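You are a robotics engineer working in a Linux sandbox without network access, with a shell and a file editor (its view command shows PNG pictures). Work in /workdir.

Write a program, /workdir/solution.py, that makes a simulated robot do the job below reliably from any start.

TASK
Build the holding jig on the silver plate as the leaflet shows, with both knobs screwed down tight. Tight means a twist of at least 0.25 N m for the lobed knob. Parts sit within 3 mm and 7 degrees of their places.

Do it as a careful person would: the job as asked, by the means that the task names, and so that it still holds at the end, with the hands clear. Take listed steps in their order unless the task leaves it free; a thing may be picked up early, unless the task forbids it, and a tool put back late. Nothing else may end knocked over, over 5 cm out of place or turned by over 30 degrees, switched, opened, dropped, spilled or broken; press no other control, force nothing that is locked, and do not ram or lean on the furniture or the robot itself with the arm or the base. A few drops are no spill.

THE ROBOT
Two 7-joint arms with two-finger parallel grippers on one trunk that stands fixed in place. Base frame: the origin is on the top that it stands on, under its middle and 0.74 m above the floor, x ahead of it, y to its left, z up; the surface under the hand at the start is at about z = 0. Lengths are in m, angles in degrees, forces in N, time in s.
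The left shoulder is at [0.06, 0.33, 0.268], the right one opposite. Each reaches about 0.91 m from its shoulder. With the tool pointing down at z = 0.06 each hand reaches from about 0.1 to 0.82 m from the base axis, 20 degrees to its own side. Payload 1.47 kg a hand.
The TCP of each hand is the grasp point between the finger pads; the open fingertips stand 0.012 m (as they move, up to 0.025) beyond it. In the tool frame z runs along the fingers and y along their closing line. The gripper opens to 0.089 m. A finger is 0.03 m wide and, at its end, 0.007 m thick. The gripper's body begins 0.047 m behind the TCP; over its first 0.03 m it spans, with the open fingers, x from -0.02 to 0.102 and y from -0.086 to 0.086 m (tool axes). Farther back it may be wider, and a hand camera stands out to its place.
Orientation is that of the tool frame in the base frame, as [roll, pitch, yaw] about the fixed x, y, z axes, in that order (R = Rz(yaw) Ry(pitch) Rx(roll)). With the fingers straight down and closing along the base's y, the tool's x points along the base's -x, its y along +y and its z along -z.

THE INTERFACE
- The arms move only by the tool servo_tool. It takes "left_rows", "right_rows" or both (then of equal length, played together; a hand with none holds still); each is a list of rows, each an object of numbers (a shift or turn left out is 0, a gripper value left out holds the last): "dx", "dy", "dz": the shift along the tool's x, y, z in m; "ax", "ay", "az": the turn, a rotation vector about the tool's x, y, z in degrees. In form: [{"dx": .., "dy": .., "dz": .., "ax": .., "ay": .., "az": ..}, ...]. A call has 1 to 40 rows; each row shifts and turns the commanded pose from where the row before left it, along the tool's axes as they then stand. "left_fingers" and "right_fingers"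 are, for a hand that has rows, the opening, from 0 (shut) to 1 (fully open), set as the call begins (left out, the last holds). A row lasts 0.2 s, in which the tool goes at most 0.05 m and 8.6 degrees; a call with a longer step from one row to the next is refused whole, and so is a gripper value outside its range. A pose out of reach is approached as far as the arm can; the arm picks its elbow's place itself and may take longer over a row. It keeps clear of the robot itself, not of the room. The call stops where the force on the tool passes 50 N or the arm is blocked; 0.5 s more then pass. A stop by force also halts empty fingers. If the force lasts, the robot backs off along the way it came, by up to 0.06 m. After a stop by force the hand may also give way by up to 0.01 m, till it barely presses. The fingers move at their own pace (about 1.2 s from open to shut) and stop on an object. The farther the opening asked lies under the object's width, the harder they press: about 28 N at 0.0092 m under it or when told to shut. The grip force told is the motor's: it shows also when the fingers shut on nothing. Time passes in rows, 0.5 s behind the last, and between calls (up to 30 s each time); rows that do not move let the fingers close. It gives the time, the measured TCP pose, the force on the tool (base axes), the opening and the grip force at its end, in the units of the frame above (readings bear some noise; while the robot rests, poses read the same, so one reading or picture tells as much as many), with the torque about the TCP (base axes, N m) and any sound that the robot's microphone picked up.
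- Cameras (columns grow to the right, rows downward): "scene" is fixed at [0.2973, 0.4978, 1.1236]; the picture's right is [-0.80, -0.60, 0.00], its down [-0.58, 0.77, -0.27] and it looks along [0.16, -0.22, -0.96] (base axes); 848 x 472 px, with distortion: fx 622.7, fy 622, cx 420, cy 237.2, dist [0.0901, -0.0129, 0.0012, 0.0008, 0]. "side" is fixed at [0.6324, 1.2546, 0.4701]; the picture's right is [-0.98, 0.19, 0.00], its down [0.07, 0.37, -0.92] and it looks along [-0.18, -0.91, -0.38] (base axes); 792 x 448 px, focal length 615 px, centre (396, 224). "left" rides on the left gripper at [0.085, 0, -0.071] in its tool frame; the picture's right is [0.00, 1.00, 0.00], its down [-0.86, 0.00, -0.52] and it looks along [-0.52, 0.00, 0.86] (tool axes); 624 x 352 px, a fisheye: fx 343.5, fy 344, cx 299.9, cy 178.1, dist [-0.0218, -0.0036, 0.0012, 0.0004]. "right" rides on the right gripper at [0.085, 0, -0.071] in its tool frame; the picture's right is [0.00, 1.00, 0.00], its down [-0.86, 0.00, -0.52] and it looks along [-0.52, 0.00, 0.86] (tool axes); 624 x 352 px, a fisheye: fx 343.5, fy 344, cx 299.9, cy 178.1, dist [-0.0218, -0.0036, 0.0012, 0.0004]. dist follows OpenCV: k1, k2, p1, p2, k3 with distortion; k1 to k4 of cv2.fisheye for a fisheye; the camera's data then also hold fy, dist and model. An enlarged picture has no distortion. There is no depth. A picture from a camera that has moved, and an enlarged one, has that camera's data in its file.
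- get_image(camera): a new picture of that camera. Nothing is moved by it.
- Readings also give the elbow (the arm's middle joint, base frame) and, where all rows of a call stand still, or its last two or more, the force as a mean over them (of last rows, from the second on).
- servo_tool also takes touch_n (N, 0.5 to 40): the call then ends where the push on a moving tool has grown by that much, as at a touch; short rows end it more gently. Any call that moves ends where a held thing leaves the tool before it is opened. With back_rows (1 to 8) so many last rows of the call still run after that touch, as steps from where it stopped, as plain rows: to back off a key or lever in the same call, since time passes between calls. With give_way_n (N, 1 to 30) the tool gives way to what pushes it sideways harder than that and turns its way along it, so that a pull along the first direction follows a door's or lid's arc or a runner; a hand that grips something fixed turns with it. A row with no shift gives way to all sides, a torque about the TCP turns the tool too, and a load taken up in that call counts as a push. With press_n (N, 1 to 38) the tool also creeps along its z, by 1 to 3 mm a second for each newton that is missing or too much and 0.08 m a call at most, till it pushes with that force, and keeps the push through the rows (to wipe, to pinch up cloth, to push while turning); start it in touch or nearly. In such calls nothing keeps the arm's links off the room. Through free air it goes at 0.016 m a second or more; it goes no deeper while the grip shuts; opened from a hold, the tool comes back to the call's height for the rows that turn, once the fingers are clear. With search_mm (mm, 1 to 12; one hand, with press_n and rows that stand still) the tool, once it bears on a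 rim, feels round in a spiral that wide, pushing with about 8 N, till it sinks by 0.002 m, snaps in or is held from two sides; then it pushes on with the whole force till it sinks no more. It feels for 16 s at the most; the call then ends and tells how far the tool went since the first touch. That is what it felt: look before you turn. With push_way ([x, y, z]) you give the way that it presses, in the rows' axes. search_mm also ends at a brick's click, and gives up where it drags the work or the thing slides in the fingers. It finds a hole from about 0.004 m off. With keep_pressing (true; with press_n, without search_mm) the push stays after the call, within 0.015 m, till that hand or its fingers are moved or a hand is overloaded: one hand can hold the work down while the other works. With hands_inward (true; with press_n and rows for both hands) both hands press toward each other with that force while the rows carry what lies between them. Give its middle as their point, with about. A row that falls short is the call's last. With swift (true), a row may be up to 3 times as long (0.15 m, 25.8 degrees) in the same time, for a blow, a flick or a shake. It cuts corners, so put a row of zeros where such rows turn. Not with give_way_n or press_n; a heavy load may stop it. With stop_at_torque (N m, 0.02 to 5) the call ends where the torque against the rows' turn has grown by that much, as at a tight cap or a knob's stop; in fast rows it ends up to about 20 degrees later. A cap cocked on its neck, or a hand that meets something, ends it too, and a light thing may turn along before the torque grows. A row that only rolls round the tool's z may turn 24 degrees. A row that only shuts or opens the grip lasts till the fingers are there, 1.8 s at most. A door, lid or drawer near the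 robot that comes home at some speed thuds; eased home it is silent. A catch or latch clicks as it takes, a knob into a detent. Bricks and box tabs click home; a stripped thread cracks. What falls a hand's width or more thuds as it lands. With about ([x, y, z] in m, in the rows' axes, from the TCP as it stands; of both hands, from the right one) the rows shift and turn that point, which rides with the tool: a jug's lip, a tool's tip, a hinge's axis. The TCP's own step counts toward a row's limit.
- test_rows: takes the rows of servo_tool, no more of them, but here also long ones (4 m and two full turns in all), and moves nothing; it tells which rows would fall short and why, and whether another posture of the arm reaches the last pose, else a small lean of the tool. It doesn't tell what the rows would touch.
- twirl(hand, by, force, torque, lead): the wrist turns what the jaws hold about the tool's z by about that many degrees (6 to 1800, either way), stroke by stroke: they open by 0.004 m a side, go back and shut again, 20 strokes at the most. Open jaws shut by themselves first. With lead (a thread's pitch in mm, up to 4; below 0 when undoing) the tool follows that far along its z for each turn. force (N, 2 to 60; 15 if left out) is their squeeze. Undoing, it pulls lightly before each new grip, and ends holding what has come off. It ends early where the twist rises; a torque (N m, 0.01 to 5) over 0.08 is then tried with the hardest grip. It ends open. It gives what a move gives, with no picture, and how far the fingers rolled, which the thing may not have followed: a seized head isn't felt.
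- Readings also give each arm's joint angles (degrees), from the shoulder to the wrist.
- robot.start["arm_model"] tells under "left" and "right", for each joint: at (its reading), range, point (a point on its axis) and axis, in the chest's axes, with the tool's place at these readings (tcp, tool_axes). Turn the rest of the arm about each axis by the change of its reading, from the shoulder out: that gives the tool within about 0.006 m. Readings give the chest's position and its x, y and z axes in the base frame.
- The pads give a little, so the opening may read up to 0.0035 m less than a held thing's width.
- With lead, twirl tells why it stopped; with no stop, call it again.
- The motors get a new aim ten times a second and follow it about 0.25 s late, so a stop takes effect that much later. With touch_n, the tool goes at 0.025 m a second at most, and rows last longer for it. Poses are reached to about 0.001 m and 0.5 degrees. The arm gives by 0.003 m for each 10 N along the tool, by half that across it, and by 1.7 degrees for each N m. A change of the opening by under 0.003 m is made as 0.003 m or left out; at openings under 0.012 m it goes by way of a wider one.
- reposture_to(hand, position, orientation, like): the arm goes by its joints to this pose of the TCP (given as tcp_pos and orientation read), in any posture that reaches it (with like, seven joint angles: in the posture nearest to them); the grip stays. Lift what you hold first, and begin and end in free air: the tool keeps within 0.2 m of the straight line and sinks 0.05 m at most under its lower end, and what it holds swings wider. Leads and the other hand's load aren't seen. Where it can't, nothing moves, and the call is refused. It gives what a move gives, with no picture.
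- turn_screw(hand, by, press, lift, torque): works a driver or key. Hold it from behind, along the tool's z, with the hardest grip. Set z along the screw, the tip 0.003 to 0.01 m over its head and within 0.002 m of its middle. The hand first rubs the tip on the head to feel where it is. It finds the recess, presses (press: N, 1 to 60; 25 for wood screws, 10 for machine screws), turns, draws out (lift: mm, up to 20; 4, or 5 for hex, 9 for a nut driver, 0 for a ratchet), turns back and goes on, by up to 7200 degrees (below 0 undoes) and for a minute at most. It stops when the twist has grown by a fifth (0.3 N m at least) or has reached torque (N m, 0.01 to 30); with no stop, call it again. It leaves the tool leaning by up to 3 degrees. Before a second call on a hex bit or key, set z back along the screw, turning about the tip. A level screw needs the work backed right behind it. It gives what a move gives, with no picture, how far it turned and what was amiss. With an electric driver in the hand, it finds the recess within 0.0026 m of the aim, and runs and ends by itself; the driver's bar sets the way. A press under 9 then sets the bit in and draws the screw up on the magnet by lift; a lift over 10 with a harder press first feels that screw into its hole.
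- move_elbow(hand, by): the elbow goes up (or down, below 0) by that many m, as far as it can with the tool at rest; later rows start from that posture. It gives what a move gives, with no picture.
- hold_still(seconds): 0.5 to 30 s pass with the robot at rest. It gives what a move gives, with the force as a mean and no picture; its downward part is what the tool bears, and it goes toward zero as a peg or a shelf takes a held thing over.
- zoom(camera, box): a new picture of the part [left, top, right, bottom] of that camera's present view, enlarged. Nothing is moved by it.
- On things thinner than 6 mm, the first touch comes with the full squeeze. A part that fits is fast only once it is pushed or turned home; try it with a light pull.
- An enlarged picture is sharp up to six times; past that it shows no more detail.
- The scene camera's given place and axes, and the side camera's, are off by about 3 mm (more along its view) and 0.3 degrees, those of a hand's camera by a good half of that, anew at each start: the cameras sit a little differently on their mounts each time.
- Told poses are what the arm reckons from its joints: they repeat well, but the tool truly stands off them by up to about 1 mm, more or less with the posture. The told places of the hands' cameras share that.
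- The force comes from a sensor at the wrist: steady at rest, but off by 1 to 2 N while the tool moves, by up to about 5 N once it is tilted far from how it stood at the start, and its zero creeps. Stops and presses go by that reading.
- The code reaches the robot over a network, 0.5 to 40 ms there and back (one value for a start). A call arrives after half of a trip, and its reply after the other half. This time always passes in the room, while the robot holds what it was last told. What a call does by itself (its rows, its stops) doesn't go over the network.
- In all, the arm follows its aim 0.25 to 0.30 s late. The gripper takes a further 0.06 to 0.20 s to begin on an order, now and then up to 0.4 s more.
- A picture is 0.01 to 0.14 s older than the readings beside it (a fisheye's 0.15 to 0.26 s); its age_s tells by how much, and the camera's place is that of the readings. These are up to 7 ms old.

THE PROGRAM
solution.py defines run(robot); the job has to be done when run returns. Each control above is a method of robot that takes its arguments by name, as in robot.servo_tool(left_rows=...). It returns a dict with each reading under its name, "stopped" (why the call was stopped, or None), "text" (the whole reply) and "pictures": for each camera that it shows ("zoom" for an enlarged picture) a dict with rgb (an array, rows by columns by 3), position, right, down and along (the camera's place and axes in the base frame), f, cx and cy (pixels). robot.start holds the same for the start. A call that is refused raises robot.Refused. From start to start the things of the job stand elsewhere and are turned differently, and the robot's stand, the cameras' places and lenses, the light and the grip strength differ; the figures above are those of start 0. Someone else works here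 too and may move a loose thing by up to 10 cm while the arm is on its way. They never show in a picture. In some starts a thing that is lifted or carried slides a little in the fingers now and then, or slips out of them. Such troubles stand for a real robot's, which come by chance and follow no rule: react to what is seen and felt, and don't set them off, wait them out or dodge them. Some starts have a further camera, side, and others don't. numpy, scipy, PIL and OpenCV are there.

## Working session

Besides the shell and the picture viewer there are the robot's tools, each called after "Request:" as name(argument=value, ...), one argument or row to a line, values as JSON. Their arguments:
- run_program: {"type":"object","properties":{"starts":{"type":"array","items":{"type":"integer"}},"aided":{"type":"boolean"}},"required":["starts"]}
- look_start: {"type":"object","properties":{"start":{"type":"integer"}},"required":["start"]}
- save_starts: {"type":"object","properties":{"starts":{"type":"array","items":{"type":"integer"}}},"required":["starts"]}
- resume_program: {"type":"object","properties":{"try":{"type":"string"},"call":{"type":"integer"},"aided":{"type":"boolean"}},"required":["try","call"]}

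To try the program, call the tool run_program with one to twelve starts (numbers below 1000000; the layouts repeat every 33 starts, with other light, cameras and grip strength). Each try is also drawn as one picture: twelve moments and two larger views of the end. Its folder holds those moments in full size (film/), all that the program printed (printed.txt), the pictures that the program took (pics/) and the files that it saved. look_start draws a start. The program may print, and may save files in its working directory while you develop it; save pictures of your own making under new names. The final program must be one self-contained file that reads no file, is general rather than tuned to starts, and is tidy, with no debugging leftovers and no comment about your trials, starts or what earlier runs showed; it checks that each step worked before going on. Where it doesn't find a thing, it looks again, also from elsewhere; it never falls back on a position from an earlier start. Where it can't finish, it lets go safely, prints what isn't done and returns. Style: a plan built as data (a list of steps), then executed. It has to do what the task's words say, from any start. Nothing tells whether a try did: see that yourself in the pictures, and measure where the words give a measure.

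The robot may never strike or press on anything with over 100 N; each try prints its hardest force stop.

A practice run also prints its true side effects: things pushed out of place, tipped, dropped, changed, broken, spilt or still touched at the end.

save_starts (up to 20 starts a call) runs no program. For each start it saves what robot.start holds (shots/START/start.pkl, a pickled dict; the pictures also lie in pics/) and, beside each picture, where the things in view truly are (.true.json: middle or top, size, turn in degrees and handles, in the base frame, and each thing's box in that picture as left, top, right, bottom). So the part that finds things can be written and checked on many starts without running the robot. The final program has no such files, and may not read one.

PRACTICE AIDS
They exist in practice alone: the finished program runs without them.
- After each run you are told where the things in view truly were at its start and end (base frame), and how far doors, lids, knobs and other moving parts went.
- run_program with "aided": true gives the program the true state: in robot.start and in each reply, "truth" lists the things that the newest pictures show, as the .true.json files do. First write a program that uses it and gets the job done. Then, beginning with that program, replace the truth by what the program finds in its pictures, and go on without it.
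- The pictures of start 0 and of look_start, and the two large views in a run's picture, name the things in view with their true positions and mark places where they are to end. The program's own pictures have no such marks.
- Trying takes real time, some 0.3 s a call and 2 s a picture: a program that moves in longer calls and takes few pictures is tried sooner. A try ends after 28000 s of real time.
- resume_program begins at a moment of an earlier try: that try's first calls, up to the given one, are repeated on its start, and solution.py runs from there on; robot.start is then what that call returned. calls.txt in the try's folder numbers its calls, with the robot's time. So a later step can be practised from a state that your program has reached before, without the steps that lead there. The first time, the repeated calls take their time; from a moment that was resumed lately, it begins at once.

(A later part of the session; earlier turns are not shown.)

```bash
cd /workdir && cat src/e_planning.py; cat devtail.py; sed -n 1,5p runs/019_start99/moves.txt | cut -c1-300
```

```text
# ---------------------------------------------------------------------------------------------
# What the left arm can reach without touching anything
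# ---------------------------------------------------------------------------------------------

SHOULDER = np.array([0.06, 0.33, 0.268])
UPPER_ARM = np.array([52.5, 0, 293])
FOREARM = np.array([-77.5, 0, 342.5])
WRIST = np.array([-76, 0, 246.8])
TOOL_DOWN = turn("y", 180)
MAX_LEAN = 62

# For the seven joints and the span from shoulder to wrist: limit, easy range, limit.
POSTURE_LIMITS = np.array([
    (-170, -150, 150, 170), (-100, -80, 90, 105), (-2, -1, 1, 2), (0, 10, 160, 173),
    (-115, -55, 55, 115), (14, 35, 135, 160), (-152, -100, 100, 152), (0, 0.1, 0.59, 0.641)])


def tool_pose(joints):
    swing, lift, swivel, elbow, twist, bend, roll = joints
    return (shift(*SHOULDER) @ turn("z", -swing) @ turn("y", lift) @ turn("z", -swivel)
            @ at(*UPPER_ARM) @ turn("y", elbow) @ at(*FOREARM)
            @ turn("z", -twist) @ turn("y", bend) @ at(*WRIST) @ turn("z", 180 - roll))


def postures(poses):
    """Joint angles for many tool poses with the elbow straight up, and where the wrist then is."""
    def dot(a, b):
        return np.sum(a * b, axis=1)

    upper, fore = np.linalg.norm(UPPER_ARM) * MM, np.linalg.norm(FOREARM) * MM
    along = poses[:, :3, 2]
    flange = poses[:, :3, 3] - WRIST[2] * MM * along - SHOULDER
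    outward = flange * (1, 1, 0)
    outward = unit(outward - along * dot(outward, along)[:, None])
    for _ in range(10):
        wrist = flange + WRIST[0] * MM * outward
        span = np.linalg.norm(wrist, axis=1)
        bearing = np.arctan2(wrist[:, 1], wrist[:, 0])
        rise = np.arctan2(np.hypot(wrist[:, 0], wrist[:, 1]), wrist[:, 2])
        near, far = (np.arccos(np.clip((a * a + span ** 2 - b * b) / (2 * a * span), -1, 1))
                     for a, b in ((upper, fore), (fore, upper)))
        lift = rise - near - np.arctan2(UPPER_ARM[0], UPPER_ARM[2])
        slope = rise + far - np.arctan2(FOREARM[0], FOREARM[2])
        reach = np.sin(slope)
        forearm = np.c_[reach * np.cos(bearing), reach * np.sin(bearing), np.cos(slope)]
        hinge = unit(np.cross(forearm, along))
        outward = unit(outward - np.cross(hinge, along))
    across = np.c_[-np.sin(bearing), np.cos(bearing), 0 * bearing]
    twist = np.arctan2(dot(np.cross(across, hinge), forearm), dot(across, hinge))
    roll = np.arctan2(dot(np.cross(poses[:, :3, 1], hinge), along), -dot(hinge, poses[:, :3, 1]))
    bend = np.arccos(np.clip(dot(forearm, along), -1, 1))
    joints = np.c_[-bearing, lift, 0 * lift, slope - lift, -twist, bend, -roll]
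    return np.degrees(joints), SHOULDER + wrist


def strain(joints, wrists):
    """How near postures come to the arm's limits; infinite beyond them."""
    values = np.c_[joints, np.linalg.norm(wrists - SHOULDER, axis=1)]
    lowest, low, high, highest = POSTURE_LIMITS.T
    excess = np.maximum((values - high) / (highest - high), (values - low) / (lowest - low)).clip(0)
    return np.where(excess.max(1) < 1, 3 * np.sum(excess ** 2, axis=1), np.inf)


def shifted(poses, offsets):
    poses = poses.copy()
    poses[..., :3, 3] += offsets
    return poses


def carry_all(poses, points):
    poses = poses.astype(np.float32)
    return (poses[:, :3, :3] @ points.T.astype(np.float32) + poses[:, :3, 3:]).transpose(0, 2, 1)


FINE, COARSE = Grid(1 * MM), Grid(4 * MM)


@lru_cache(maxsize=200)
def footprint(solid, pose_entries):
    """The cells of the fine grid around a solid, and the height of its top over each."""
    pose = np.reshape(pose_entries, (4, 4))
    cells = FINE.cells(carry(pose, solid.corners))
    low, high = np.clip([cells.min(0), cells.max(0) + 1], 0, FINE.shape[::-1]).astype(int)
    x, y = (FINE.origin[i] + (np.arange(low[i], high[i]) + 0.5) * FINE.cell for i in (0, 1))
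    top, bottom = np.full((len(y), len(x)), 1.0), np.full((len(y), len(x)), -1.0)
    for a, b, c, d in solid.planes @ inverse(pose):
        height = -(a * x + b * y[:, None] + d) / (c if abs(c) > 1e-6 else 1e-6)
        if c > -1e-6:
            top = np.minimum(top, height)
        else:
            bottom = np.maximum(bottom, height)
    return np.s_[low[1]:high[1], low[0]:high[0]], np.where(top > bottom, top, 0).astype(np.float32)


class Terrain:
    """The height of whatever stands highest over each place of the bench."""

    def __init__(self, things, base=0.0, shunned=()):
        self.shunned = shunned
        self.heights = np.full(FINE.shape, base, np.float32)
        self.widened = {}
        for thing in things:
            for solid in thing.model.solids:
                cells, top = footprint(solid, tuple(thing.pose.flat))
                self.heights[cells] = np.maximum(self.heights[cells], top)

    def floor(self, points, radius):
        """The greatest height within a radius (millimetres) of each point."""
        grid = FINE if radius < 6 else COARSE
        if radius not in self.widened:
            heights = self.heights
            if grid is COARSE:
                heights = cv2.dilate(heights, np.ones((4, 4)))[2::4, 2::4]
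            self.widened[radius] = cv2.dilate(heights, disc(radius * MM / grid.cell)).ravel()
        return self.widened[radius][grid.index(points)]

    def headroom(self, poses, points, radius):
        """For each pose, the least height of the points above the terrain."""
        room = np.empty(len(poses))
        for i in range(0, len(poses), 300):
            places = carry_all(poses[i:i + 300], points)
            room[i:i + 300] = (places[..., 2] - self.floor(places, radius)).min(1)
        return room

    def effort(self, poses):
        """The strain of tool poses; infinite also where the wrist would touch something."""
        joints, wrists = postures(poses)
        costs = strain(joints, wrists)
        costs[wrists[:, 2] - self.floor(wrists, 70) < 0.075] = np.inf
        for pose in self.shunned:
            distances = np.linalg.norm(poses[:, :3, 3] - pose[:3, 3], axis=1)
            turns = np.linalg.norm(poses[:, :3, :3] - pose[:3, :3], axis=(1, 2))
            costs += 4 * np.exp(-(distances / 0.08) ** 2 - (turns / 0.7) ** 2)
        return costs


HOVER = 60 * MM
FINGER_PLAY = 5

# Checks on a grasp: thinning of the hand's points, their lift, the room wanted, the cost without.
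CLEARANCES = [(8, 0, 2, np.inf), (1, 0, 2, np.inf), (1, 0, 4, 1.5), (2, 0, 8, 0.6),
              (2, 20, 4, 2.0), (2, 45, 8, 2.0)]


@dataclass
class Grasps:
    """Ways to hold a part: tool poses in its frame, finger gaps (millimetres) and costs."""
    poses: np.ndarray
    widths: np.ndarray
    openings: np.ndarray
    costs: np.ndarray

    def __getitem__(self, index):
        return Grasps(*(column[index] for column in vars(self).values()))


@cache
def grasps_of(part):
    """The grasps of a part from all round; shallow and lopsided ones cost more."""
    found = []
    skin = np.vstack([solid.skin(1.5 * MM) for solid in part.model.solids])
    for (solid, grip), pitch in product(part.grips, range(0, 360, 10)):
        frame = grip @ TOOL_DOWN @ turn("y", pitch)
        sides = carry(inverse(frame), part.model.solids[solid].corners)[:, 1]
        frame = frame @ shift(y=(sides.max() + sides.min()) / 2)
        width = np.ptp(sides) / MM
        points = carry(inverse(frame), skin) / MM
        weight = carry(inverse(frame), part.centre_of_mass) / MM
        outside = np.abs(points[:, 1]) - width / 2
        face, proud = points[np.abs(outside) < 0.4][:, ::2], points[outside > 0.8][:, ::2]
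        opening = width + 2 * max(outside.max(), 0) + 2 * FINGER_PLAY
        for aside in (0, -7, 7, -14, 14):
            x = weight[0] + aside
            strip = face[np.abs(face[:, 0] - x) < 12]
            if len(strip) <= 0.2 * len(face):
                continue
            for bite in (3.5, 5, 7, 9, 11.5, 15, 19, 24, 30):
                tip = strip[:, 1].min() + bite
                held = strip[strip[:, 1] < tip]
                if (tip > strip[:, 1].max() + 7 or points[:, 2].min() < tip - 58
                        or np.any((np.abs(proud[:, 0] - x) < 18) & (proud[:, 1] < tip + 2.5))):
                    break
                lever = np.linalg.norm(held.mean(0) - weight[::2])
                cost = (30 / bite + lever / 15 + abs(held[:, 0].mean() - x) / 8 + abs(aside) / 20
                        + 1.5 * (1 - len(held) / len(face)))
                tool = frame @ at(x, 0, tip - fingertip(width))
                found.append((tool, round(width), round(opening), cost))
    return Grasps(*map(np.array, zip(*found)))


def way_out(tools, axis):
    """The direction nearest to an axis in which open fingers can leave what lies between them."""
    closing = tools[..., :3, 1]
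    return unit(axis - closing * (closing @ axis)[..., None])


def rate_grasps(grasps, poses, terrain, axis=UP, rise=HOVER, wanted=True):
    """The cost of each grasp (columns) when its part has each of the poses (rows)."""
    tools = np.array(poses)[:, None] @ grasps.poses
    lean = np.degrees(np.arccos(np.clip(-tools[..., 2, 2], -1, 1)))
    usable = wanted & (lean < MAX_LEAN) & (np.abs(tools[..., :3, 1] @ axis) < 0.5)
    costs = np.full(usable.shape, np.inf)
    for width, opening in set(zip(grasps.widths, grasps.openings)):
        chosen = usable & (grasps.widths == width) & (grasps.openings == opening)
        tool, points = tools[chosen], hand_points(int(width), int(opening))
        way = way_out(tool, axis)
        cost = (lean[chosen] / 32) ** 2 + 8 * np.abs(tool[:, :3, 1] @ axis) ** 2
        cost += np.maximum(terrain.effort(tool), terrain.effort(shifted(tool, rise * way)))
        for every, height, radius, price in CLEARANCES:
            left = np.flatnonzero(np.isfinite(cost))
            raised = shifted(tool[left], height * MM * way[left])
            room = terrain.headroom(raised, points[::every], radius)
            cost[left[room < 2 * MM]] += price
        costs[chosen] = cost
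    return costs


LEANS = np.arange(-45, 61, 5)
LEANING = np.array([turn("y", lean) @ TOOL_DOWN for lean in LEANS])


def layings(part, grasps):
    """What comes of setting a part on an open bench, for each grasp (rows) and lean (columns).

    Gives the rest into which it settles, by how many degrees it topples, and how far it falls.
    """
    ups = (grasps.poses[:, :3, :3] @ LEANING[:, 2, :3].T).transpose(0, 2, 1)
    rests, settled = part.topple(ups)
    topples = np.degrees(np.arccos(np.clip(np.sum(ups * settled, axis=-1), -1, 1)))
    room = np.einsum("gli,gi->gl", ups, grasps.poses[:, :3, 3] - part.centre_of_mass)
    room -= np.column_stack([(ups[:, i] @ part.hull.T).min(1) for i in range(len(LEANS))])
    for width, opening in set(zip(grasps.widths, grasps.openings)):
        lowest = (hand_points(int(width), int(opening)) @ LEANING[:, 2, :3].T).min(0)
        room[(grasps.widths == width) & (grasps.openings == opening)] += lowest
    return rests, topples, np.maximum(2.5 * MM - room, 0)


def laying_cost(topples, falls):
    return 7 + topples / 4 + falls / (1.5 * MM)


def regrasping(part, seat_costs):
    """The least cost of getting a part to its seat, by way of the bench as often as need be.

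    Gives that cost once it is held with each grasp, and for taking it from each rest with each.
    """
    grasps = grasps_of(part)
    rests, topples, falls = layings(part, grasps)
    leaning = (LEANS / 32) ** 2
    picks = np.where((topples < 6) & (falls == 0), leaning + grasps.costs[:, None], 100)
    picks = np.array([np.where(rests == i, picks, 100).min(1) for i in range(len(part.rests))])
    onward = np.minimum(seat_costs, np.full(len(rests), 100))
    for _ in range(4):
        later = (picks + onward).min(1)[rests]
        onward = np.minimum(onward, (laying_cost(topples, falls) + leaning + later).min(1))
    return onward, picks + onward


def plan_laying(part, grasp, prospects, spot, terrain):
    """The best pose in which to let go of a part at a free spot, and what all will then cost."""
    rests, topples, falls = (table[0] for table in layings(part, grasp))
    costs, options = laying_cost(topples, falls), []
    for i in np.argsort(costs + (LEANS / 32) ** 2 + prospects.min(1)[rests])[:8]:
        pose = laid(part.model, (LEANING[i] @ inverse(grasp.poses[0]))[:3, :3])
        places = shift(*spot) @ np.array(ROUND[::2])
        goals = places @ shift(z=falls[i]) @ pose
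        best = np.argsort(prospects[rests[i]])[:30]
        lying = (places @ part.settled(pose))[:, None] @ np.array(part.twins)
        later = rate_grasps(grasps_of(part)[best], lying.reshape(-1, 4, 4), terrain)
        later = (later + prospects[rests[i], best]).reshape(len(goals), -1).min(1)
        totals = rate_grasps(grasp, goals, terrain)[:, 0] + costs[i] + np.minimum(later, 150)
        options.append((totals.min(), goals[totals.argmin()]))
    return cheapest(options)


def route(start, roll, goal, terrain, points):
    """The shortest of several paths between two tool poses that clear the terrain.

    Each moves the joints evenly, draws the arm in on the way, and is no higher than need be.
    """
    first, last = postures(np.array([start, goal]))[0]
    first[6] += 360 * round((roll - first[6]) / 360)
    count = int(np.abs((last - first) * (1.4, 1.4, 1, 1.4, 1, 1, 0.6)).max() / 1.5) + 2
    plain = np.array([start, *map(tool_pose, np.linspace(first, last, count + 2)[1:-1]), goal])
    inward = unit((SHOULDER - plain[:, :3, 3]) * (1, 1, 0))
    inward *= np.minimum(2.5 * np.sin(np.linspace(0, np.pi, len(plain))), 1)[:, None]
    options = []
    for tuck in (0, 0.04, 0.1, 0.18, 0.26, -0.05):
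        path = shifted(plain, tuck * inward)
        for _ in range(2):
            wide, close = ((0.018 - terrain.headroom(path, points, r)).clip(0) for r in (20, 4))
            heights = maximum_filter1d(path[:, 2, 3] + np.where(wide < 0.25, wide, close), 3)
            path[:, 2, 3] = np.minimum(np.maximum.accumulate(heights),
                                       np.maximum.accumulate(heights[::-1])[::-1])
            wrists = postures(path)[1] - SHOULDER
            excess = np.maximum(np.linalg.norm(wrists, axis=1) - POSTURE_LIMITS[7, 3], 0)
            path = shifted(path, -1.1 * excess[:, None] * unit(wrists * (1, 1, 0)))
        if path[:, 2, 3].max() < 0.5:
            places = np.vstack([start[:3, 3], path[:, :3, 3], goal[:3, 3]])
            cost = np.linalg.norm(np.diff(places, axis=0) * (1, 1, 2), axis=1).sum()
            cost += np.minimum(strain(*postures(path)), 10).mean() / 10 + 2 * np.mean(wide > 0.25)
            if terrain.headroom(path, points, 2).min() > 0:
                options.append((cost, path))
    if not options:
        raise Setback("there is no free way for the arm")
    return [*cheapest(options)[1], goal]


STAGES = np.linspace(0, 1, 6)
FINGERTIPS = np.array([(x, 0, fingertip(0) - back) for x in (-8, 0, 8) for back in (0, 8)]) * MM


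@cache
def shut_fingertips():
    """Tool poses whose shut fingers end at the origin, and how far each leans."""
    leans = (0, 15, -15, 30, -30, 45, -45)
    tools = np.array([heading @ turn("y", lean) @ TOOL_DOWN @ at(z=-fingertip(0))
                      for heading, lean in product(ROUND, leans)])
    return tools, np.abs(np.tile(leans, len(ROUND)))


def drag_ways(thing, terrain, overview):
    """Shifts that would bring a part out into the open, each after its cost."""
    skin = carry(thing.pose, thing.model.skin)
    for heading, length in product(ROUND, (0.04, 0.07, 0.12)):
        way = length * heading[:3, 0]
        end = (thing.centre + way)[None]
        cost = 10 * length + 20 * ~overview.on_bench(end, 0.04)[0]
        cost += 60 * max(abs(np.linalg.norm((end[0] - SHOULDER)[:2]) - 0.48) - 0.15, 0)
        for stage in STAGES:
            cost += 40 * np.mean(terrain.floor(skin + stage * way, 0) > skin[:, 2] + 2 * MM)
        for radius in (20, 30, 45, 60, 80):
            cost += 2 * (terrain.floor(end, radius)[0] > skin[:, 2].min() + 3 * MM)
        yield cost, way


def plan_drag(thing, terrain, overview):
    """How to draw a part along the bench: pinched anyhow, or hooked with the shut fingertips.

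    Gives the tool's first pose, its shift from there, and the fingers' opening on the way in.
    """
    middle, alone = carry(thing.pose, thing.part.centre_of_mass) * (1, 1, 0), Terrain([thing])
    tips, leans = shut_fingertips()
    manners = [(85, 0), (60, 0)] + [(0, behind) for behind in (0, 0.015, 0.03, 0.045)]
    best = (np.inf,)
    for (cost, way), (opening, behind) in product(drag_ways(thing, terrain, overview), manners):
        if cost > best[0]:
            continue
        starts, pull = shifted(tips, middle - behind * unit(way)), way + behind / 2 * unit(way)
        points = np.vstack([hand_points(gap)[::3] for gap in range(opening, -1, -15)])
        room = [terrain.headroom(shifted(starts, stage * pull), points, 3) for stage in STAGES]
        room.append(alone.headroom(starts, hand_points(opening), 3))
        starts[:, 2, 3] += 2.5 * MM - np.min(room, axis=0)
        passed = [shifted(starts, stage * pull) for stage in STAGES[:1 if opening else None]]
        bite = -np.min([alone.headroom(poses, FINGERTIPS, 0) for poses in passed], axis=0) / MM
        costs = cost + terrain.effort(starts) + terrain.effort(shifted(starts, pull)) + leans / 15
        costs += np.where(bite > 2, 30 / np.maximum(bite, 2), np.inf) + (0 if opening else 4)
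        best = cheapest([best, (costs.min(), starts[costs.argmin()], pull, opening)])
    if np.isinf(best[0]):
        raise Setback(f"the {thing.part.name} lies out of reach")
    return best[1:]


def viewpoints(target, distance, slants):
    """Tool poses whose camera looks at a point, from all sides, at these angles to the vertical."""
    eye = np.array([shift(*target) @ heading @ turn("y", -slant) @ TOOL_DOWN @ turn("z", 90)
                    @ shift(z=-distance) for heading in ROUND for slant in slants])
    return eye @ inverse(HAND_CAMERA)

# ---- dev instrumentation ----
import pickle as _pickle, time as _time
_LOG=[];_ST={'robot':None,'t':0,'views':[],'quiet':False}
def _fmt(x):
    if isinstance(x,Thing):
        p=x.pose;return '%s[%s y%.1f t%.1f]'%(x.part.name if x.part else 'thing',' '.join('%.1f'%v for v in x.centre/MM),np.degrees(np.arctan2(p[1,0],p[0,0])),angle_between(p[:3,2],UP))
    if isinstance(x,(float,np.floating)): return '%.2f'%x
    if isinstance(x,np.ndarray): return '('+' '.join('%.2f'%v for v in x.ravel())+')'
    if isinstance(x,tuple): return '('+' '.join(map(_fmt,x))+')'
    return str(x)
def note(*a):
    line='%.0f #%d '%(_ST['t'],len(_ST['views'])-1)+' '.join(map(_fmt,a))
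    if _ST['robot'] is None:
        if not _ST['quiet']: print(line)
    else:
        with open('log.txt','a') as f: f.write(line+'\n')
def _pack(th): return (th.part.name if th.part else {PLATE:'plate',TRAY:'tray',LEAFLET:'leaflet'}.get(th.model,'unknown'),th.pose)
def _unpack(x):
    n,p=x
    for q in PARTS:
        if q.name==n: return q.at(p)
    return Thing({'plate':PLATE,'tray':TRAY,'leaflet':LEAFLET,'unknown':UNKNOWN}[n],p)
_call=Hand.call
def _call2(self,control,**a):
    t=_ST['t'];r=_call(self,control,**a);_ST['t']=self.reading['t']
    if _ST['robot'] is not None:
        with open('moves.txt','a') as f:
            o={k:(len(v) if k.endswith('rows') else np.round(v,2).tolist() if not isinstance(v,str) else v) for k,v in a.items()}
            f.write('%.1f %s %s -> %s F%s M%s gap%.1f q%s %s\n'%(_ST['t'],control,o,self.read('tcp_pos').tolist(),self.read('force').tolist(),self.read('moment').tolist(),self.gap,self.read('joint angles').round().astype(int).tolist(),' | '.join(l for l in self.reading['text'].split('\n') if l and not l.startswith(('t:','left_','right_','chest ')))[:500]))
    return r
Hand.call=_call2
_view=Hand.view
def _view2(self,picture):
    v=_view(self,picture);b=_ST.get('bench')
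    rec=dict(picture={k:x for k,x in picture.items()},pose=v.pose,tool=self.pose,gap=self.gap,t=_ST['t'],things=[_pack(x) for x in (b.jig+b.trays+b.stock if b and b.plate else [])],truth=_ST.get('truth'))
    _ST['views'].append(1)
    if _ST['robot'] is not None:
        rec['picture']['rgb']=cv2.imencode('.png',picture['rgb'])[1]
        with open('views.pkl','ab') as f: _pickle.dump(rec,f)
    return v
Hand.view=_view2
class _Spy:
    def __init__(s,r): s._r=r;s.start=r.start;s.Refused=r.Refused
    def __getattr__(s,n):
        def f(**a):
            r=getattr(s._r,n)(**a);_ST['truth']=r.get('truth');return r
        return f
_binit=Bench.__init__
def _binit2(self,robot,*a):
    _ST['robot']=robot;_ST['bench']=self;_binit(self,_Spy(robot),*a)
Bench.__init__=_binit2
def load_views(path):
    out=[]
    with open(path+'/views.pkl','rb') as f:
        while True:
            try: r=_pickle.load(f)
            except EOFError: break
            r['picture']['rgb']=cv2.imdecode(r['picture']['rgb'],1)
            v=View(r['picture'],r['pose'],[Thing(fingers(round(r['gap'])),r['tool'])]);v.tool=r['tool'];v.things=[_unpack(x) for x in r['things']];v.t=r['t'];v.truth=r['truth'];v.gap=r['gap']
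            out.append(v)
    return out

_fit_part=Fitter.fit_part
def _fit_part2(self,step):
    b=self.bench;n=PLAN.index(step)
    note('=== STEP',n,step.side,step.part.name)
    if _ST['robot'] is not None:
        with open('state%d.pkl'%n,'wb') as f: _pickle.dump(dict(t=_ST['t'],n=n,plate=b.plate.pose,trays=[_pack(x) for x in b.trays],leaflets=[_pack(x) for x in b.leaflets],stock=[_pack(x) for x in b.stock],strangers=[_pack(x) for x in b.strangers],mount=b.hand.mount_error,mask=cv2.imencode('.png',b.overview.bench)[1].tobytes()),f)
    if n>=_ST.get('stop',99): raise Setback('dev stop')
    if n in _ST.get('skip',()): return
    return _fit_part(self,step)
Fitter.fit_part=_fit_part2
def _resume(robot,blob):
    import base64
    s=_pickle.loads(base64.b64decode(blob))
    def stow(b):
        b.fixtures.append(Hand(robot,'right').outline())
    def survey(b):
        Bench.survey=old
        b.plate=Thing(PLATE,s['plate'])
        for k in ('trays','leaflets','stock','strangers'): setattr(b,k,[_unpack(x) for x in s[k]])
        b.hand.mount_error=s['mount'];b.built=[(st.part,st.seat) for st in PLAN[:s['n']]]
        b.overview=Overview.__new__(Overview);b.overview.grid=Grid(4*MM);b.overview.bench=cv2.imdecode(np.frombuffer(s['mask'],np.uint8),0)
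    old=Bench.survey;Bench.survey=survey;Bench.stow_right_arm=stow
    fp=Fitter.fit_part
    Fitter.fit_part=lambda self,step: fp(self,step) if PLAN.index(step)>=s['n'] else None
    _run(robot)
_run=run
3.8 servo_tool {'right_rows': 16} -> [0.2202, -0.351, 0.3597] F[-0.3, 0.1, -0.3] M[-0.02, -0.04, 0.0] gap88.9 q[35, -67, -16, 137, -16, 108, -156] right joints allow a turn about the tool's z of: [360.0, -130.0]
8.2 servo_tool {'left_fingers': 1.0, 'left_rows': 19} -> [-0.0309, 0.8419, 0.3496] F[0.2, -0.1, -0.2] M[0.02, 0.03, -0.01] gap88.9 q[-86, 9, -16, 86, 2, 85, -2] left joints allow a turn about the tool's z of: [170.0, -180.0]
17.5 servo_tool {'left_fingers': 1.0, 'left_rows': 35} -> [0.4611, 0.3393, 0.169] F[0.2, 0.3, -0.2] M[-0.05, 0.03, 0.0] gap88.9 q[-23, -9, 21, 137, 4, 52, -133] left joints allow a turn about the tool's z of: [40.0, -350.0]
21.2 servo_tool {'left_fingers': 1.0, 'left_rows': 14} -> [0.4616, 0.3383, 0.1707] F[0.1, 0.2, -0.2] M[-0.04, 0.02, -0.01] gap88.9 q[-32, -10, 30, 136, 6, 53, -50] left joints allow a turn about the tool's z of: [130.0, -260.0]
25.2 servo_tool {'left_fingers': 1.0, 'left_rows': 15} -> [0.4618, 0.3388, 0.1689] F[0.0, 0.1, 0.2] M[-0.01, 0.01, 0.0] gap88.9 q[-41, -11, 39, 136, 9, 53, 38] left joints allow a turn about the tool's z of: [220.0, -170.0]
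```

```bash
cd /workdir && awk '$1>285 && $1<380' runs/019_start99/moves.txt | cut -c1-420
```

```text
287.0 servo_tool {'left_fingers': 0.47, 'left_rows': 20} -> [0.4459, 0.1196, 0.092] F[-0.6, 0.4, 0.2] M[-0.08, -0.09, -0.04] gap41.4 q[-5, 13, 42, 129, -36, 52, -66] left joints allow a turn about the tool's z of: [120.0, -240.0]
290.5 servo_tool {'touch_n': 6, 'left_rows': 14} -> [0.4442, 0.1239, 0.0326] F[-0.7, 0.5, 0.0] M[-0.08, -0.1, -0.05] gap41.4 q[-1, 22, 37, 130, -47, 47, -58] left joints allow a turn about the tool's z of: [130.0, -240.0]
291.8 servo_tool {'left_fingers': 0.0, 'left_rows': 2} -> [0.4442, 0.124, 0.0326] F[-0.7, 0.7, 0.3] M[-0.07, -0.08, -0.05] gap31.9 q[-1, 22, 37, 130, -47, 47, -58] left joints allow a turn about the tool's z of: [130.0, -240.0]
293.8 servo_tool {'left_rows': 7} -> [0.4441, 0.124, 0.0679] F[-0.3, 0.5, -0.5] M[-0.1, -0.03, -0.04] gap31.9 q[-3, 16, 40, 130, -40, 50, -63] left joints allow a turn about the tool's z of: [120.0, -240.0]
302.9 servo_tool {'left_rows': 40} -> [0.4545, 0.598, 0.0694] F[-0.5, 0.0, -0.2] M[-0.07, -0.1, -0.07] gap31.9 q[-134, -53, 111, 124, 14, 43, 88] left joints allow a turn about the tool's z of: [300.0, -120.0]
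304.2 servo_tool {'left_rows': 4} -> [0.468, 0.6175, 0.0705] F[-0.7, 0.0, -0.3] M[-0.07, -0.1, -0.06] gap31.9 q[-139, -55, 112, 119, 15, 45, 90] left joints allow a turn about the tool's z of: [300.0, -110.0]
307.6 servo_tool {'left_rows': 25} -> [0.1815, 0.7988, 0.2332] F[-0.4, 0.1, -0.6] M[-0.03, -0.09, 0.0] gap31.9 q[-175, -42, 90, 108, 23, 74, 22] left hand out of reach, approached as far as the arm can: row 14 (row 14: joint 1 at its end (1 is at the shoulder); short by 0.004 m and 1.0 degrees) | left joints allow a turn about the tool's z of: [200.0, -150.0]
312.5 servo_tool {'left_rows': 19} -> [0.4731, 0.6226, 0.0697] F[-0.5, -0.1, 0.2] M[-0.07, -0.16, -0.04] gap31.9 q[-149, -78, 101, 94, 38, 81, 97] left joints allow a turn about the tool's z of: [300.0, -90.0]
315.6 servo_tool {'left_rows': 25} -> [0.254, 0.7717, 0.2034] F[-0.3, -0.1, -0.4] M[0.01, -0.08, -0.01] gap31.9 q[-175, -57, 90, 100, 36, 87, 37] left hand out of reach, approached as far as the arm can: row 12 (row 12: joint 1 at its end (1 is at the shoulder); short by 0.022 m and 3.0 degrees) | left joints allow a turn about the tool's z of: [210.0, -140.0]
319.9 servo_tool {'left_rows': 16} -> [0.4627, 0.6176, 0.0715] F[-0.6, 0.4, -0.5] M[-0.11, -0.07, -0.06] gap31.9 q[-127, -66, 104, 132, 63, 32, 29] left joints allow a turn about the tool's z of: [290.0, -150.0]
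324.0 servo_tool {'left_rows': 26} -> [0.121, 0.826, 0.26] F[-0.9, -0.2, -0.2] M[0.01, -0.16, -0.04] gap31.9 q[-175, -28, 90, 111, 8, 63, 19] left hand out of reach, approached as far as the arm can: row 17 (row 17: joint 1 at its end (1 is at the shoulder); short by 0.008 m and 1.0 degrees) | left joints allow a turn about the tool's z of: [200.0, -160.0]
329.8 servo_tool {'left_rows': 23} -> [0.4542, 0.6328, 0.072] F[0.0, 0.6, -1.2] M[-0.11, -0.04, -0.07] gap31.9 q[-172, -41, 113, 124, 86, 78, -137] left joints allow a turn about the tool's z of: [30.0, -310.0]
331.6 servo_tool {'left_rows': 23} -> [0.3461, 0.7203, 0.1703] F[-0.2, 0.6, -1.3] M[-0.09, -0.05, -0.06] gap31.9 q[-176, -46, 91, 118, 75, 94, -107] left hand out of reach, approached as far as the arm can: row 6 (row 6: joint 1 at its end (1 is at the shoulder); short by 0.012 m and 2.0 degrees) | left joints allow a turn about the tool's z of: [70.0, -280.0]
332.8 servo_tool {'left_rows': 12} -> [0.355, 0.7165, 0.1701] F[0.0, 0.6, -1.1] M[-0.1, -0.03, -0.08] gap31.9 q[-175, -51, 89, 117, 78, 98, -110] left hand out of reach, approached as far as the arm can: row 1 (row 1: joint 1 at its end (1 is at the shoulder); short by 0.007 m and 3.0 degrees) | left joints allow a turn about the tool's z of: [60.0, -280.0]
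337.9 servo_tool {'left_rows': 20} -> [0.4613, 0.6174, 0.0708] F[-0.7, 0.4, -0.6] M[-0.11, -0.07, -0.07] gap31.9 q[-122, -97, 93, 130, 86, 58, 20] left joints allow a turn about the tool's z of: [290.0, -150.0]
342.4 servo_tool {'left_rows': 26} -> [0.1119, 0.8244, 0.2633] F[-0.4, 0.1, -0.3] M[-0.04, -0.08, -0.01] gap31.9 q[-175, -20, 91, 112, 0, 63, 24] left hand out of reach, approached as far as the arm can: row 18 (row 18: joint 1 at its end (1 is at the shoulder); short by 0.029 m and 4.0 degrees) | left joints allow a turn about the tool's z of: [200.0, -160.0]
347.5 servo_tool {'left_rows': 20} -> [0.4515, 0.6272, 0.0712] F[-0.5, 0.8, -1.1] M[-0.11, -0.07, -0.08] gap31.9 q[-106, 27, 66, 142, 36, 1, -84] left joints allow a turn about the tool's z of: [180.0, -290.0]
348.8 move_elbow {'hand': 'left', 'by': 0.2} -> [0.4514, 0.6277, 0.0709] F[-0.5, 0.9, -1.1] M[-0.14, -0.08, -0.11] gap31.9 q[-91, 19, 53, 138, 66, 9, -106] left hand out of reach, approached as far as the arm can: row 1
352.7 servo_tool {'touch_n': 3, 'left_rows': 15} -> [0.4516, 0.6283, 0.0329] F[-0.5, 0.9, -0.4] M[-0.1, -0.07, -0.08] gap31.9 q[-91, 30, 54, 136, 68, 0, -114] left joints allow a turn about the tool's z of: [180.0, -300.0] | stopped in row 15 (left hand): the force on the tool changed by as much as was asked; the commanded pose now lies on the row's line, as far along as the tool got
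354.1 servo_tool {'left_fingers': 0.47, 'left_rows': 2} -> [0.4516, 0.6283, 0.0329] F[-0.4, 0.7, -0.1] M[-0.1, -0.06, -0.08] gap42.2 q[-91, 30, 54, 136, 68, 0, -114] left joints allow a turn about the tool's z of: [180.0, -300.0]
356.0 servo_tool {'left_rows': 7} -> [0.452, 0.6277, 0.0927] F[-0.4, 0.7, -0.4] M[-0.11, -0.09, -0.09] gap42.2 q[-89, 13, 51, 139, 62, 13, -100] left joints allow a turn about the tool's z of: [180.0, -280.0]
359.4 servo_tool {'left_fingers': 0.47, 'left_rows': 12} -> [0.4662, 0.6262, 0.0928] F[-0.4, 0.2, 0.6] M[-0.04, -0.09, 0.01] gap42.2 q[-44, 29, 16, 101, -20, 70, -19] left joints allow a turn about the tool's z of: [180.0, -240.0]
362.8 servo_tool {'touch_n': 6, 'left_rows': 14} -> [0.4673, 0.6231, 0.0332] F[-0.5, 0.2, 0.8] M[-0.04, -0.11, 0.01] gap42.2 q[-44, 34, 14, 103, -22, 62, -17] left joints allow a turn about the tool's z of: [180.0, -240.0]
364.4 servo_tool {'left_fingers': 0.0, 'left_rows': 2} -> [0.4673, 0.6232, 0.0334] F[-0.6, 0.2, 0.8] M[-0.02, -0.1, 0.0] gap31.2 q[-44, 34, 14, 103, -22, 62, -17] left joints allow a turn about the tool's z of: [180.0, -240.0]
366.4 servo_tool {'left_rows': 7} -> [0.4679, 0.6237, 0.0688] F[-0.5, 0.1, -0.3] M[-0.03, -0.11, 0.01] gap31.2 q[-43, 31, 14, 102, -20, 66, -18] left joints allow a turn about the tool's z of: [170.0, -240.0]
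371.7 servo_tool {'left_rows': 16} -> [0.4536, 0.6276, 0.0728] F[-0.5, 0.7, -1.1] M[-0.11, -0.09, -0.07] gap31.2 q[-77, 15, 40, 138, 54, 12, -92] left joints allow a turn about the tool's z of: [180.0, -270.0]
375.9 servo_tool {'touch_n': 3, 'left_rows': 17} -> [0.4533, 0.6278, 0.0314] F[-0.6, 1.0, -0.2] M[-0.1, -0.11, -0.07] gap31.2 q[-81, 26, 45, 136, 57, 4, -99] left joints allow a turn about the tool's z of: [180.0, -290.0] | stopped in row 17 (left hand): the force on the tool changed by as much as was asked; the commanded pose now lies on the row's line, as far along as the tool got
377.3 servo_tool {'left_fingers': 0.47, 'left_rows': 2} -> [0.4533, 0.6278, 0.0313] F[-0.6, 0.8, -0.4] M[-0.13, -0.12, -0.08] gap41.4 q[-81, 26, 45, 136, 57, 3, -99] left joints allow a turn about the tool's z of: [180.0, -290.0]
379.3 servo_tool {'left_rows': 7} -> [0.4532, 0.6276, 0.0916] F[-0.6, 0.7, -0.4] M[-0.12, -0.12, -0.07] gap41.4 q[-80, 12, 41, 138, 52, 15, -89] left joints allow a turn about the tool's z of: [180.0, -270.0]
```

```bash
cd /workdir && grep -c reposture_to runs/01[5-9]_start*/moves.txt | grep -v ':0'; grep -c "fell short" runs/01[5-9]_start*/log.txt | grep -v ':0'; grep -B3 -A2 reposture_to runs/01[5-9]_start*/moves.txt | cut -c1-260 | head -40; grep -c move_elbow runs/01[89]_start*/moves.txt | tr '\n' ' '
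```

```text
runs/015_start33/moves.txt:7
runs/015_start34/moves.txt:3
runs/015_start35/moves.txt:7
runs/015_start36/moves.txt:3
runs/015_start37/moves.txt:3
runs/015_start38/moves.txt:5
runs/015_start39/moves.txt:4
runs/015_start40/moves.txt:3
runs/015_start42/moves.txt:4
runs/015_start44/moves.txt:1
runs/015_start45/moves.txt:21
runs/015_start46/moves.txt:4
runs/016_start41/moves.txt:2
runs/016_start43/moves.txt:4
runs/016_start45/moves.txt:4
runs/016_start46/moves.txt:8
runs/016_start47/moves.txt:3
runs/016_start48/moves.txt:3
runs/016_start49/moves.txt:2
runs/016_start50/moves.txt:8
runs/016_start51/moves.txt:7
runs/016_start52/moves.txt:6
runs/016_start66/moves.txt:1
runs/016_start68/moves.txt:1
runs/017_start45/moves.txt:3
runs/017_start50/moves.txt:3
runs/017_start52/moves.txt:2
runs/017_start78/moves.txt:2
runs/017_start83/moves.txt:1
runs/017_start85/moves.txt:3
runs/018_start118/moves.txt:8
runs/018_start151/moves.txt:4
runs/018_start67/moves.txt:2
runs/018_start69/moves.txt:2
runs/018_start70/moves.txt:3
runs/018_start71/moves.txt:3
runs/018_start72/moves.txt:3
runs/018_start73/moves.txt:5
runs/018_start74/moves.txt:3
runs/018_start75/moves.txt:2
runs/018_start76/moves.txt:2
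runs/018_start77/moves.txt:3
runs/019_start101/moves.txt:2
runs/019_start111/moves.txt:5
runs/019_start112/moves.txt:2
runs/019_start113/moves.txt:2
runs/019_start114/moves.txt:3
runs/019_start115/moves.txt:3
runs/019_start116/moves.txt:2
runs/019_start117/moves.txt:5
runs/019_start137/moves.txt:5
runs/019_start138/moves.txt:2
runs/019_start184/moves.txt:4
runs/019_start99/moves.txt:4
runs/019_start99/log.txt:6
runs/015_start33/moves.txt-3.8 servo_tool {'right_rows': 16} -> [0.22, -0.3497, 0.3601] F[0.1, 0.1, 0.0] M[-0.01, 0.02, 0.0] gap88.8 q[33, -66, -15, 137, -15, 107, -158] right joints allow a turn about the tool's z of: [360.0, -130.0]
runs/015_start33/moves.txt-8.3 servo_tool {'left_rows': 19, 'left_fingers': 1.0} -> [-0.0303, 0.8425, 0.3499] F[0.2, 0.1, 0.4] M[0.0, 0.02, 0.01] gap88.8 q[-69, 10, -35, 86, 6, 85, -4] left joints allow a turn about the tool's z of: [170.0, -180.0]
runs/015_start33/moves.txt:9.6 reposture_to {'hand': 'left', 'position': [-0.03, 0.84, 0.35], 'orientation': [-180.0, 0.1, 99.9], 'like': [-99.99, 8.83, 0.0, 86.16, -0.0, 85.1, -0.09]} -> [-0.0305, 0.8428, 0.3497] F[0.2, 0.1, 0.5] M[-0.01, 0.03, 0.0] gap88.8 q
runs/015_start33/moves.txt-19.6 servo_tool {'left_rows': 35, 'left_fingers': 1.0} -> [0.4558, 0.3328, 0.1703] F[0.5, 0.0, 0.1] M[-0.01, 0.08, 0.0] gap88.8 q[-29, -11, 28, 137, 6, 53, -135] left joints allow a turn about the tool's z of: [40.0, -350.0]
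runs/015_start33/moves.txt-23.6 servo_tool {'left_rows': 14, 'left_fingers': 1.0} -> [0.4556, 0.3332, 0.1707] F[0.3, 0.5, 0.4] M[-0.08, 0.05, -0.01] gap88.8 q[-39, -13, 38, 138, 9, 53, -52] left joints allow a turn about the tool's z of: [120.0, -260.0]
--
runs/015_start33/moves.txt-231.5 servo_tool {'left_rows': 32} -> [0.6211, 0.3352, 0.0955] F[0.3, -0.1, 0.0] M[0.01, 0.08, -0.02] gap0.0 q[2, 28, -7, 101, 17, 55, 46] left joints allow a turn about the tool's z of: [260.0, -140.0] | stopped in row 8 (left hand)
runs/015_start33/moves.txt-233.2 servo_tool {'left_rows': 6, 'touch_n': 15} -> [0.6205, 0.3353, 0.1154] F[0.7, -0.2, 0.1] M[0.03, 0.12, -0.02] gap0.0 q[2, 27, -8, 100, 16, 58, 46] left joints allow a turn about the tool's z of: [260.0, -140.0]
runs/015_start33/moves.txt-239.1 servo_tool {'left_rows': 26, 'left_fingers': 1.0} -> [-0.0275, 0.8441, 0.3506] F[0.7, -0.1, 0.0] M[0.02, 0.12, -0.01] gap88.8 q[-51, 15, -57, 86, 12, 86, -8] left joints allow a turn about the tool's z of: [170.0, -210.0]
runs/015_start33/moves.txt:240.9 reposture_to {'hand': 'left', 'position': [-0.03, 0.84, 0.35], 'orientation': [-179.9, 0.0, 99.9], 'like': [-99.61, 8.99, 0.0, 85.86, -0.1, 85.14, 0.3]} -> [-0.0279, 0.8444, 0.3505] F[0.3, 0.5, 0.1] M[-0.06, 0.07, -0.01] gap88.
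runs/015_start33/moves.txt-247.4 servo_tool {'left_rows': 26, 'left_fingers': 1.0} -> [0.6518, 0.4297, 0.1127] F[1.0, -0.2, 0.9] M[0.07, 0.15, -0.05] gap88.8 q[-38, 39, 30, 87, 0, 62, 76] left joints allow a turn about the tool's z of: [280.0, -110.0]
runs/015_start33/moves.txt-250.7 servo_tool {'left_rows': 13, 'left_fingers': 1.0} -> [0.6876, 0.3838, 0.1236] F[0.6, -0.3, 0.4] M[0.04, 0.11, -0.02] gap88.8 q[-27, 48, 36, 70, -25, 76, 22] left joints allow a turn about the tool's z of: [210.0, -170.0]
--
runs/015_start33/moves.txt-614.8 servo_tool {'left_rows': 34} -> [0.4545, 0.4655, 0.0926] F[0.3, 0.0, -0.2] M[0.02, 0.06, 0.0] gap0.0 q[52, 12, -68, 136, 4, 42, 56] left joints allow a turn about the tool's z of: [240.0, -160.0] | stopped in row 20 (left hand)
runs/015_start33/moves.txt-616.6 servo_tool {'left_rows': 6, 'touch_n': 15} -> [0.4545, 0.4661, 0.1123] F[0.6, 0.4, 0.1] M[-0.05, 0.1, 0.01] gap0.0 q[57, 6, -73, 135, -3, 46, 60] left joints allow a turn about the tool's z of: [240.0, -160.0]
runs/015_start33/moves.txt-621.5 servo_tool {'left_rows': 21, 'left_fingers': 1.0} -> [-0.0317, 0.8407, 0.3503] F[1.3, 0.2, 0.7] M[-0.03, 0.21, -0.01] gap88.8 q[17, -36, -89, 84, -36, 95, 24] left joints allow a turn about the tool's z of: [210.0, -170.0]
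runs/015_start33/moves.txt:624.4 reposture_to {'hand': 'left', 'position': [-0.03, 0.84, 0.35], 'orientation': [-179.9, 0.0, 99.9], 'like': [-100.13, 8.42, 0.0, 86.64, -0.1, 84.93, -0.22]} -> [-0.0321, 0.841, 0.3501] F[1.0, -0.5, 0.3] M[0.07, 0.18, 0.0] gap88.
runs/015_start33/moves.txt-629.5 servo_tool {'left_rows': 19, 'left_fingers': 1.0} -> [0.3999, 0.5657, 0.1146] F[1.3, -0.1, 0.4] M[0.04, 0.21, -0.06] gap88.8 q[-68, 6, 26, 131, 18, 54, 51] left joints allow a turn about the tool's z of: [230.0, -120.0]
runs/015_start33/moves.txt-633.2 servo_tool {'left_rows': 15, 'left_fingers': 1.0} -> [0.4702, 0.526, 0.1131] F[0.7, 0.4, -0.8] M[-0.08, 0.16, 0.01] gap88.8 q[-56, 23, 35, 109, -15, 71, 2] left joints allow a turn about the tool's z of: [210.0, -180.0]
--
runs/015_start33/moves.txt-701.0 servo_tool {'left_rows': 2, 'left_fingers': 0.7} -> [0.4594, 0.6468, 0.0591] F[1.1, -0.3, 1.0] M[0.14, 0.11, -0.14] gap62.5 q[-56, 57, 4, 68, 27, 101, -147] left joints allow a turn about the tool's z of: [30.0, -340.0]
runs/015_start33/moves.txt-702.9 servo_tool {'left_rows': 7} -> [0.4596, 0.6466, 0.119] F[1.0, 0.0, 1.2] M[0.16, 0.11, -0.12] gap62.5 q[-56, 51, 5, 68, 27, 106, -144] left joints allow a turn about the tool's z of: [70.0, -330.0]
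runs/015_start33/moves.txt-709.6 servo_tool {'left_rows': 30, 'left_fingers': 1.0} -> [-0.0304, 0.8421, 0.3496] F[0.9, 0.7, 0.5] M[-0.1, 0.15, 0.0] gap88.8 q[-63, 11, -42, 86, 8, 85, -6] left joints allow a turn about the tool's z of: [170.0, -210.0]
runs/015_start33/moves.txt:711.1 reposture_to {'hand': 'left', 'position': [-0.03, 0.84, 0.35], 'orientation': [-179.9, 0.1, 99.8], 'like': [-99.96, 8.75, 0.0, 86.33, -0.1, 85.03, -0.16]} -> [-0.0303, 0.8427, 0.35] F[0.7, 0.2, 0.1] M[-0.03, 0.12, -0.01] gap88.
runs/015_start33/moves.txt-716.1 servo_tool {'left_rows': 19, 'left_fingers': 1.0} -> [0.4313, 0.6742, 0.1153] F[1.2, 0.5, 1.2] M[-0.02, 0.22, -0.06] gap88.8 q[-65, 20, 17, 112, 15, 56, 62] left joints allow a turn about the tool's z of: [280.0, -120.0]
runs/015_start33/moves.txt-720.3 servo_tool {'left_rows': 17, 'left_fingers': 1.0} -> [0.515, 0.6402, 0.113] F[0.2, 0.2, 0.1] M[-0.04, 0.04, 0.0] gap88.8 q[-52, 40, 29, 82, -22, 82, -5] left joints allow a turn about the tool's z of: [190.0, -200.0]
--
runs/015_start33/moves.txt-821.9 servo_tool {'left_rows': 31} -> [0.3437, 0.4119, 0.0909] F[0.9, 0.9, 0.4] M[-0.13, 0.17, 0.04] gap0.0 q[8, -16, -18, 158, -24, 46, 30] left joints allow a turn about the tool's z of: [230.0, -150.0] | stopped in row 14 (left ha
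runs/015_start33/moves.txt-823.7 servo_tool {'left_rows': 6, 'touch_n': 15} -> [0.343, 0.4116, 0.1115] F[1.0, 0.8, -0.5] M[-0.1, 0.17, 0.04] gap0.0 q[8, -20, -17, 156, -23, 51, 29] left joints allow a turn about the tool's z of: [230.0, -210.0]
runs/015_start33/moves.txt-828.5 servo_tool {'left_rows': 21, 'left_fingers': 1.0} -> [-0.0291, 0.8436, 0.3487] F[0.8, 0.6, 0.2] M[-0.1, 0.14, 0.0] gap88.8 q[-45, 19, -67, 86, 17, 87, -12] left joints allow a turn about the tool's z of: [170.0, -210.0]
runs/015_start33/moves.txt:830.6 reposture_to {'hand': 'left', 'position': [-0.03, 0.84, 0.35], 'orientation': [-179.9, 0.2, 99.6], 'like': [-99.8, 9.08, 0.0, 86.02, -0.1, 85.1, -0.19]} -> [-0.0292, 0.8438, 0.349] F[1.0, 0.9, 0.6] M[-0.13, 0.16, 0.0] gap88.8 q
runs/015_start33/moves.txt-835.8 servo_tool {'left_rows': 20, 'left_fingers': 1.0} -> [0.3206, 0.4594, 0.1121] F[0.4, 0.3, 0.3] M[-0.05, 0.06, -0.01] gap88.8 q[-63, -12, 31, 147, 16, 62, 16] left joints allow a turn about the tool's z of: [190.0, -200.0]
runs/015_start33/moves.txt-838.8 servo_tool {'left_rows': 11, 'left_fingers': 1.0} -> [0.348, 0.4095, 0.1132] F[0.3, 0.5, -0.5] M[-0.08, 0.08, 0.02] gap88.8 q[-50, -10, 37, 144, 2, 62, -16] left joints allow a turn about the tool's z of: [160.0, -240.0]
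--
runs/015_start33/moves.txt-1485.8 servo_tool {'left_rows': 39} -> [0.3258, 0.2332, 0.1235] F[0.9, -0.5, 0.6] M[0.08, 0.13, -0.03] gap0.0 q[14, -16, 3, 150, 6, 61, 14] left joints allow a turn about the tool's z of: [250.0, -170.0] | stopped in row 11 (left han
runs/015_start33/moves.txt-1487.6 servo_tool {'left_rows': 6, 'touch_n': 15} -> [0.3254, 0.2334, 0.1438] F[0.2, 0.0, 0.0] M[0.01, 0.05, 0.0] gap0.0 q[14, -18, 3, 148, 6, 65, 14] left joints allow a turn about the tool's z of: [200.0, -170.0]
runs/015_start33/moves.txt-1493.1 servo_tool {'left_rows': 24, 'left_fingers': 1.0} -> [-0.032, 0.8412, 0.3494] F[0.9, -0.5, 0.9] M[0.09, 0.15, 0.0] gap88.4 q[-49, 16, -61, 86, 14, 87, -10] left joints allow a turn about the tool's z of: [170.0, -210.0]
runs/015_start33/moves.txt:1495.0 reposture_to {'hand': 'left', 'position': [-0.03, 0.84, 0.35], 'orientation': [-180.0, 0.2, 100.0], 'like': [-100.2, 8.71, 0.0, 86.39, -0.0, 85.11, -0.2]} -> [-0.0319, 0.841, 0.3501] F[0.9, -0.5, 1.5] M[0.06, 0.15, -0.01] gap8
runs/015_start33/moves.txt-1501.1 servo_tool {'left_rows': 24, 'left_fingers': 1.0} -> [0.2989, 0.3033, 0.1369] F[1.0, -0.7, 1.0] M[0.15, 0.14, -0.05] gap88.4 q[-53, -42, 44, 158, 41, 77, 22] left joints allow a turn about the tool's z of: [290.0, -190.0]
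runs/015_start33/moves.txt-1502.5 move_elbow {'hand': 'left', 'by': 0.2} -> [0.2991, 0.3032, 0.137] F[1.1, -0.6, 1.2] M[0.15, 0.15, -0.06] gap88.4 q[-16, -31, 9, 160, 22, 64, 40] left hand out of reach, approached as far as the arm can: row 1
runs/018_start118/moves.txt:10 runs/018_start151/moves.txt:6 runs/018_start67/moves.txt:4 runs/018_start69/moves.txt:7 runs/018_start70/moves.txt:9 runs/018_start71/moves.txt:7 runs/018_start72/moves.txt:5 runs/018_start73/moves.txt:3 runs/018_start74/moves.txt:6 runs/018_start75/moves.txt:4 runs/018_start76/moves.txt:4 runs/018_start77/moves.txt:6 runs/019_start101/moves.txt:5 runs/019_start111/moves.txt:8 runs/019_start112/moves.txt:8 runs/019_start113/moves.txt:4 runs/019_start114/moves.txt:7 runs/019_start115/moves.txt:6 runs/019_start116/moves.txt:4 runs/019_start117/moves.txt:14 runs/019_start137/moves.txt:8 runs/019_start138/moves.txt:3 runs/019_start184/moves.txt:7 runs/019_start99/moves.txt:10 
```

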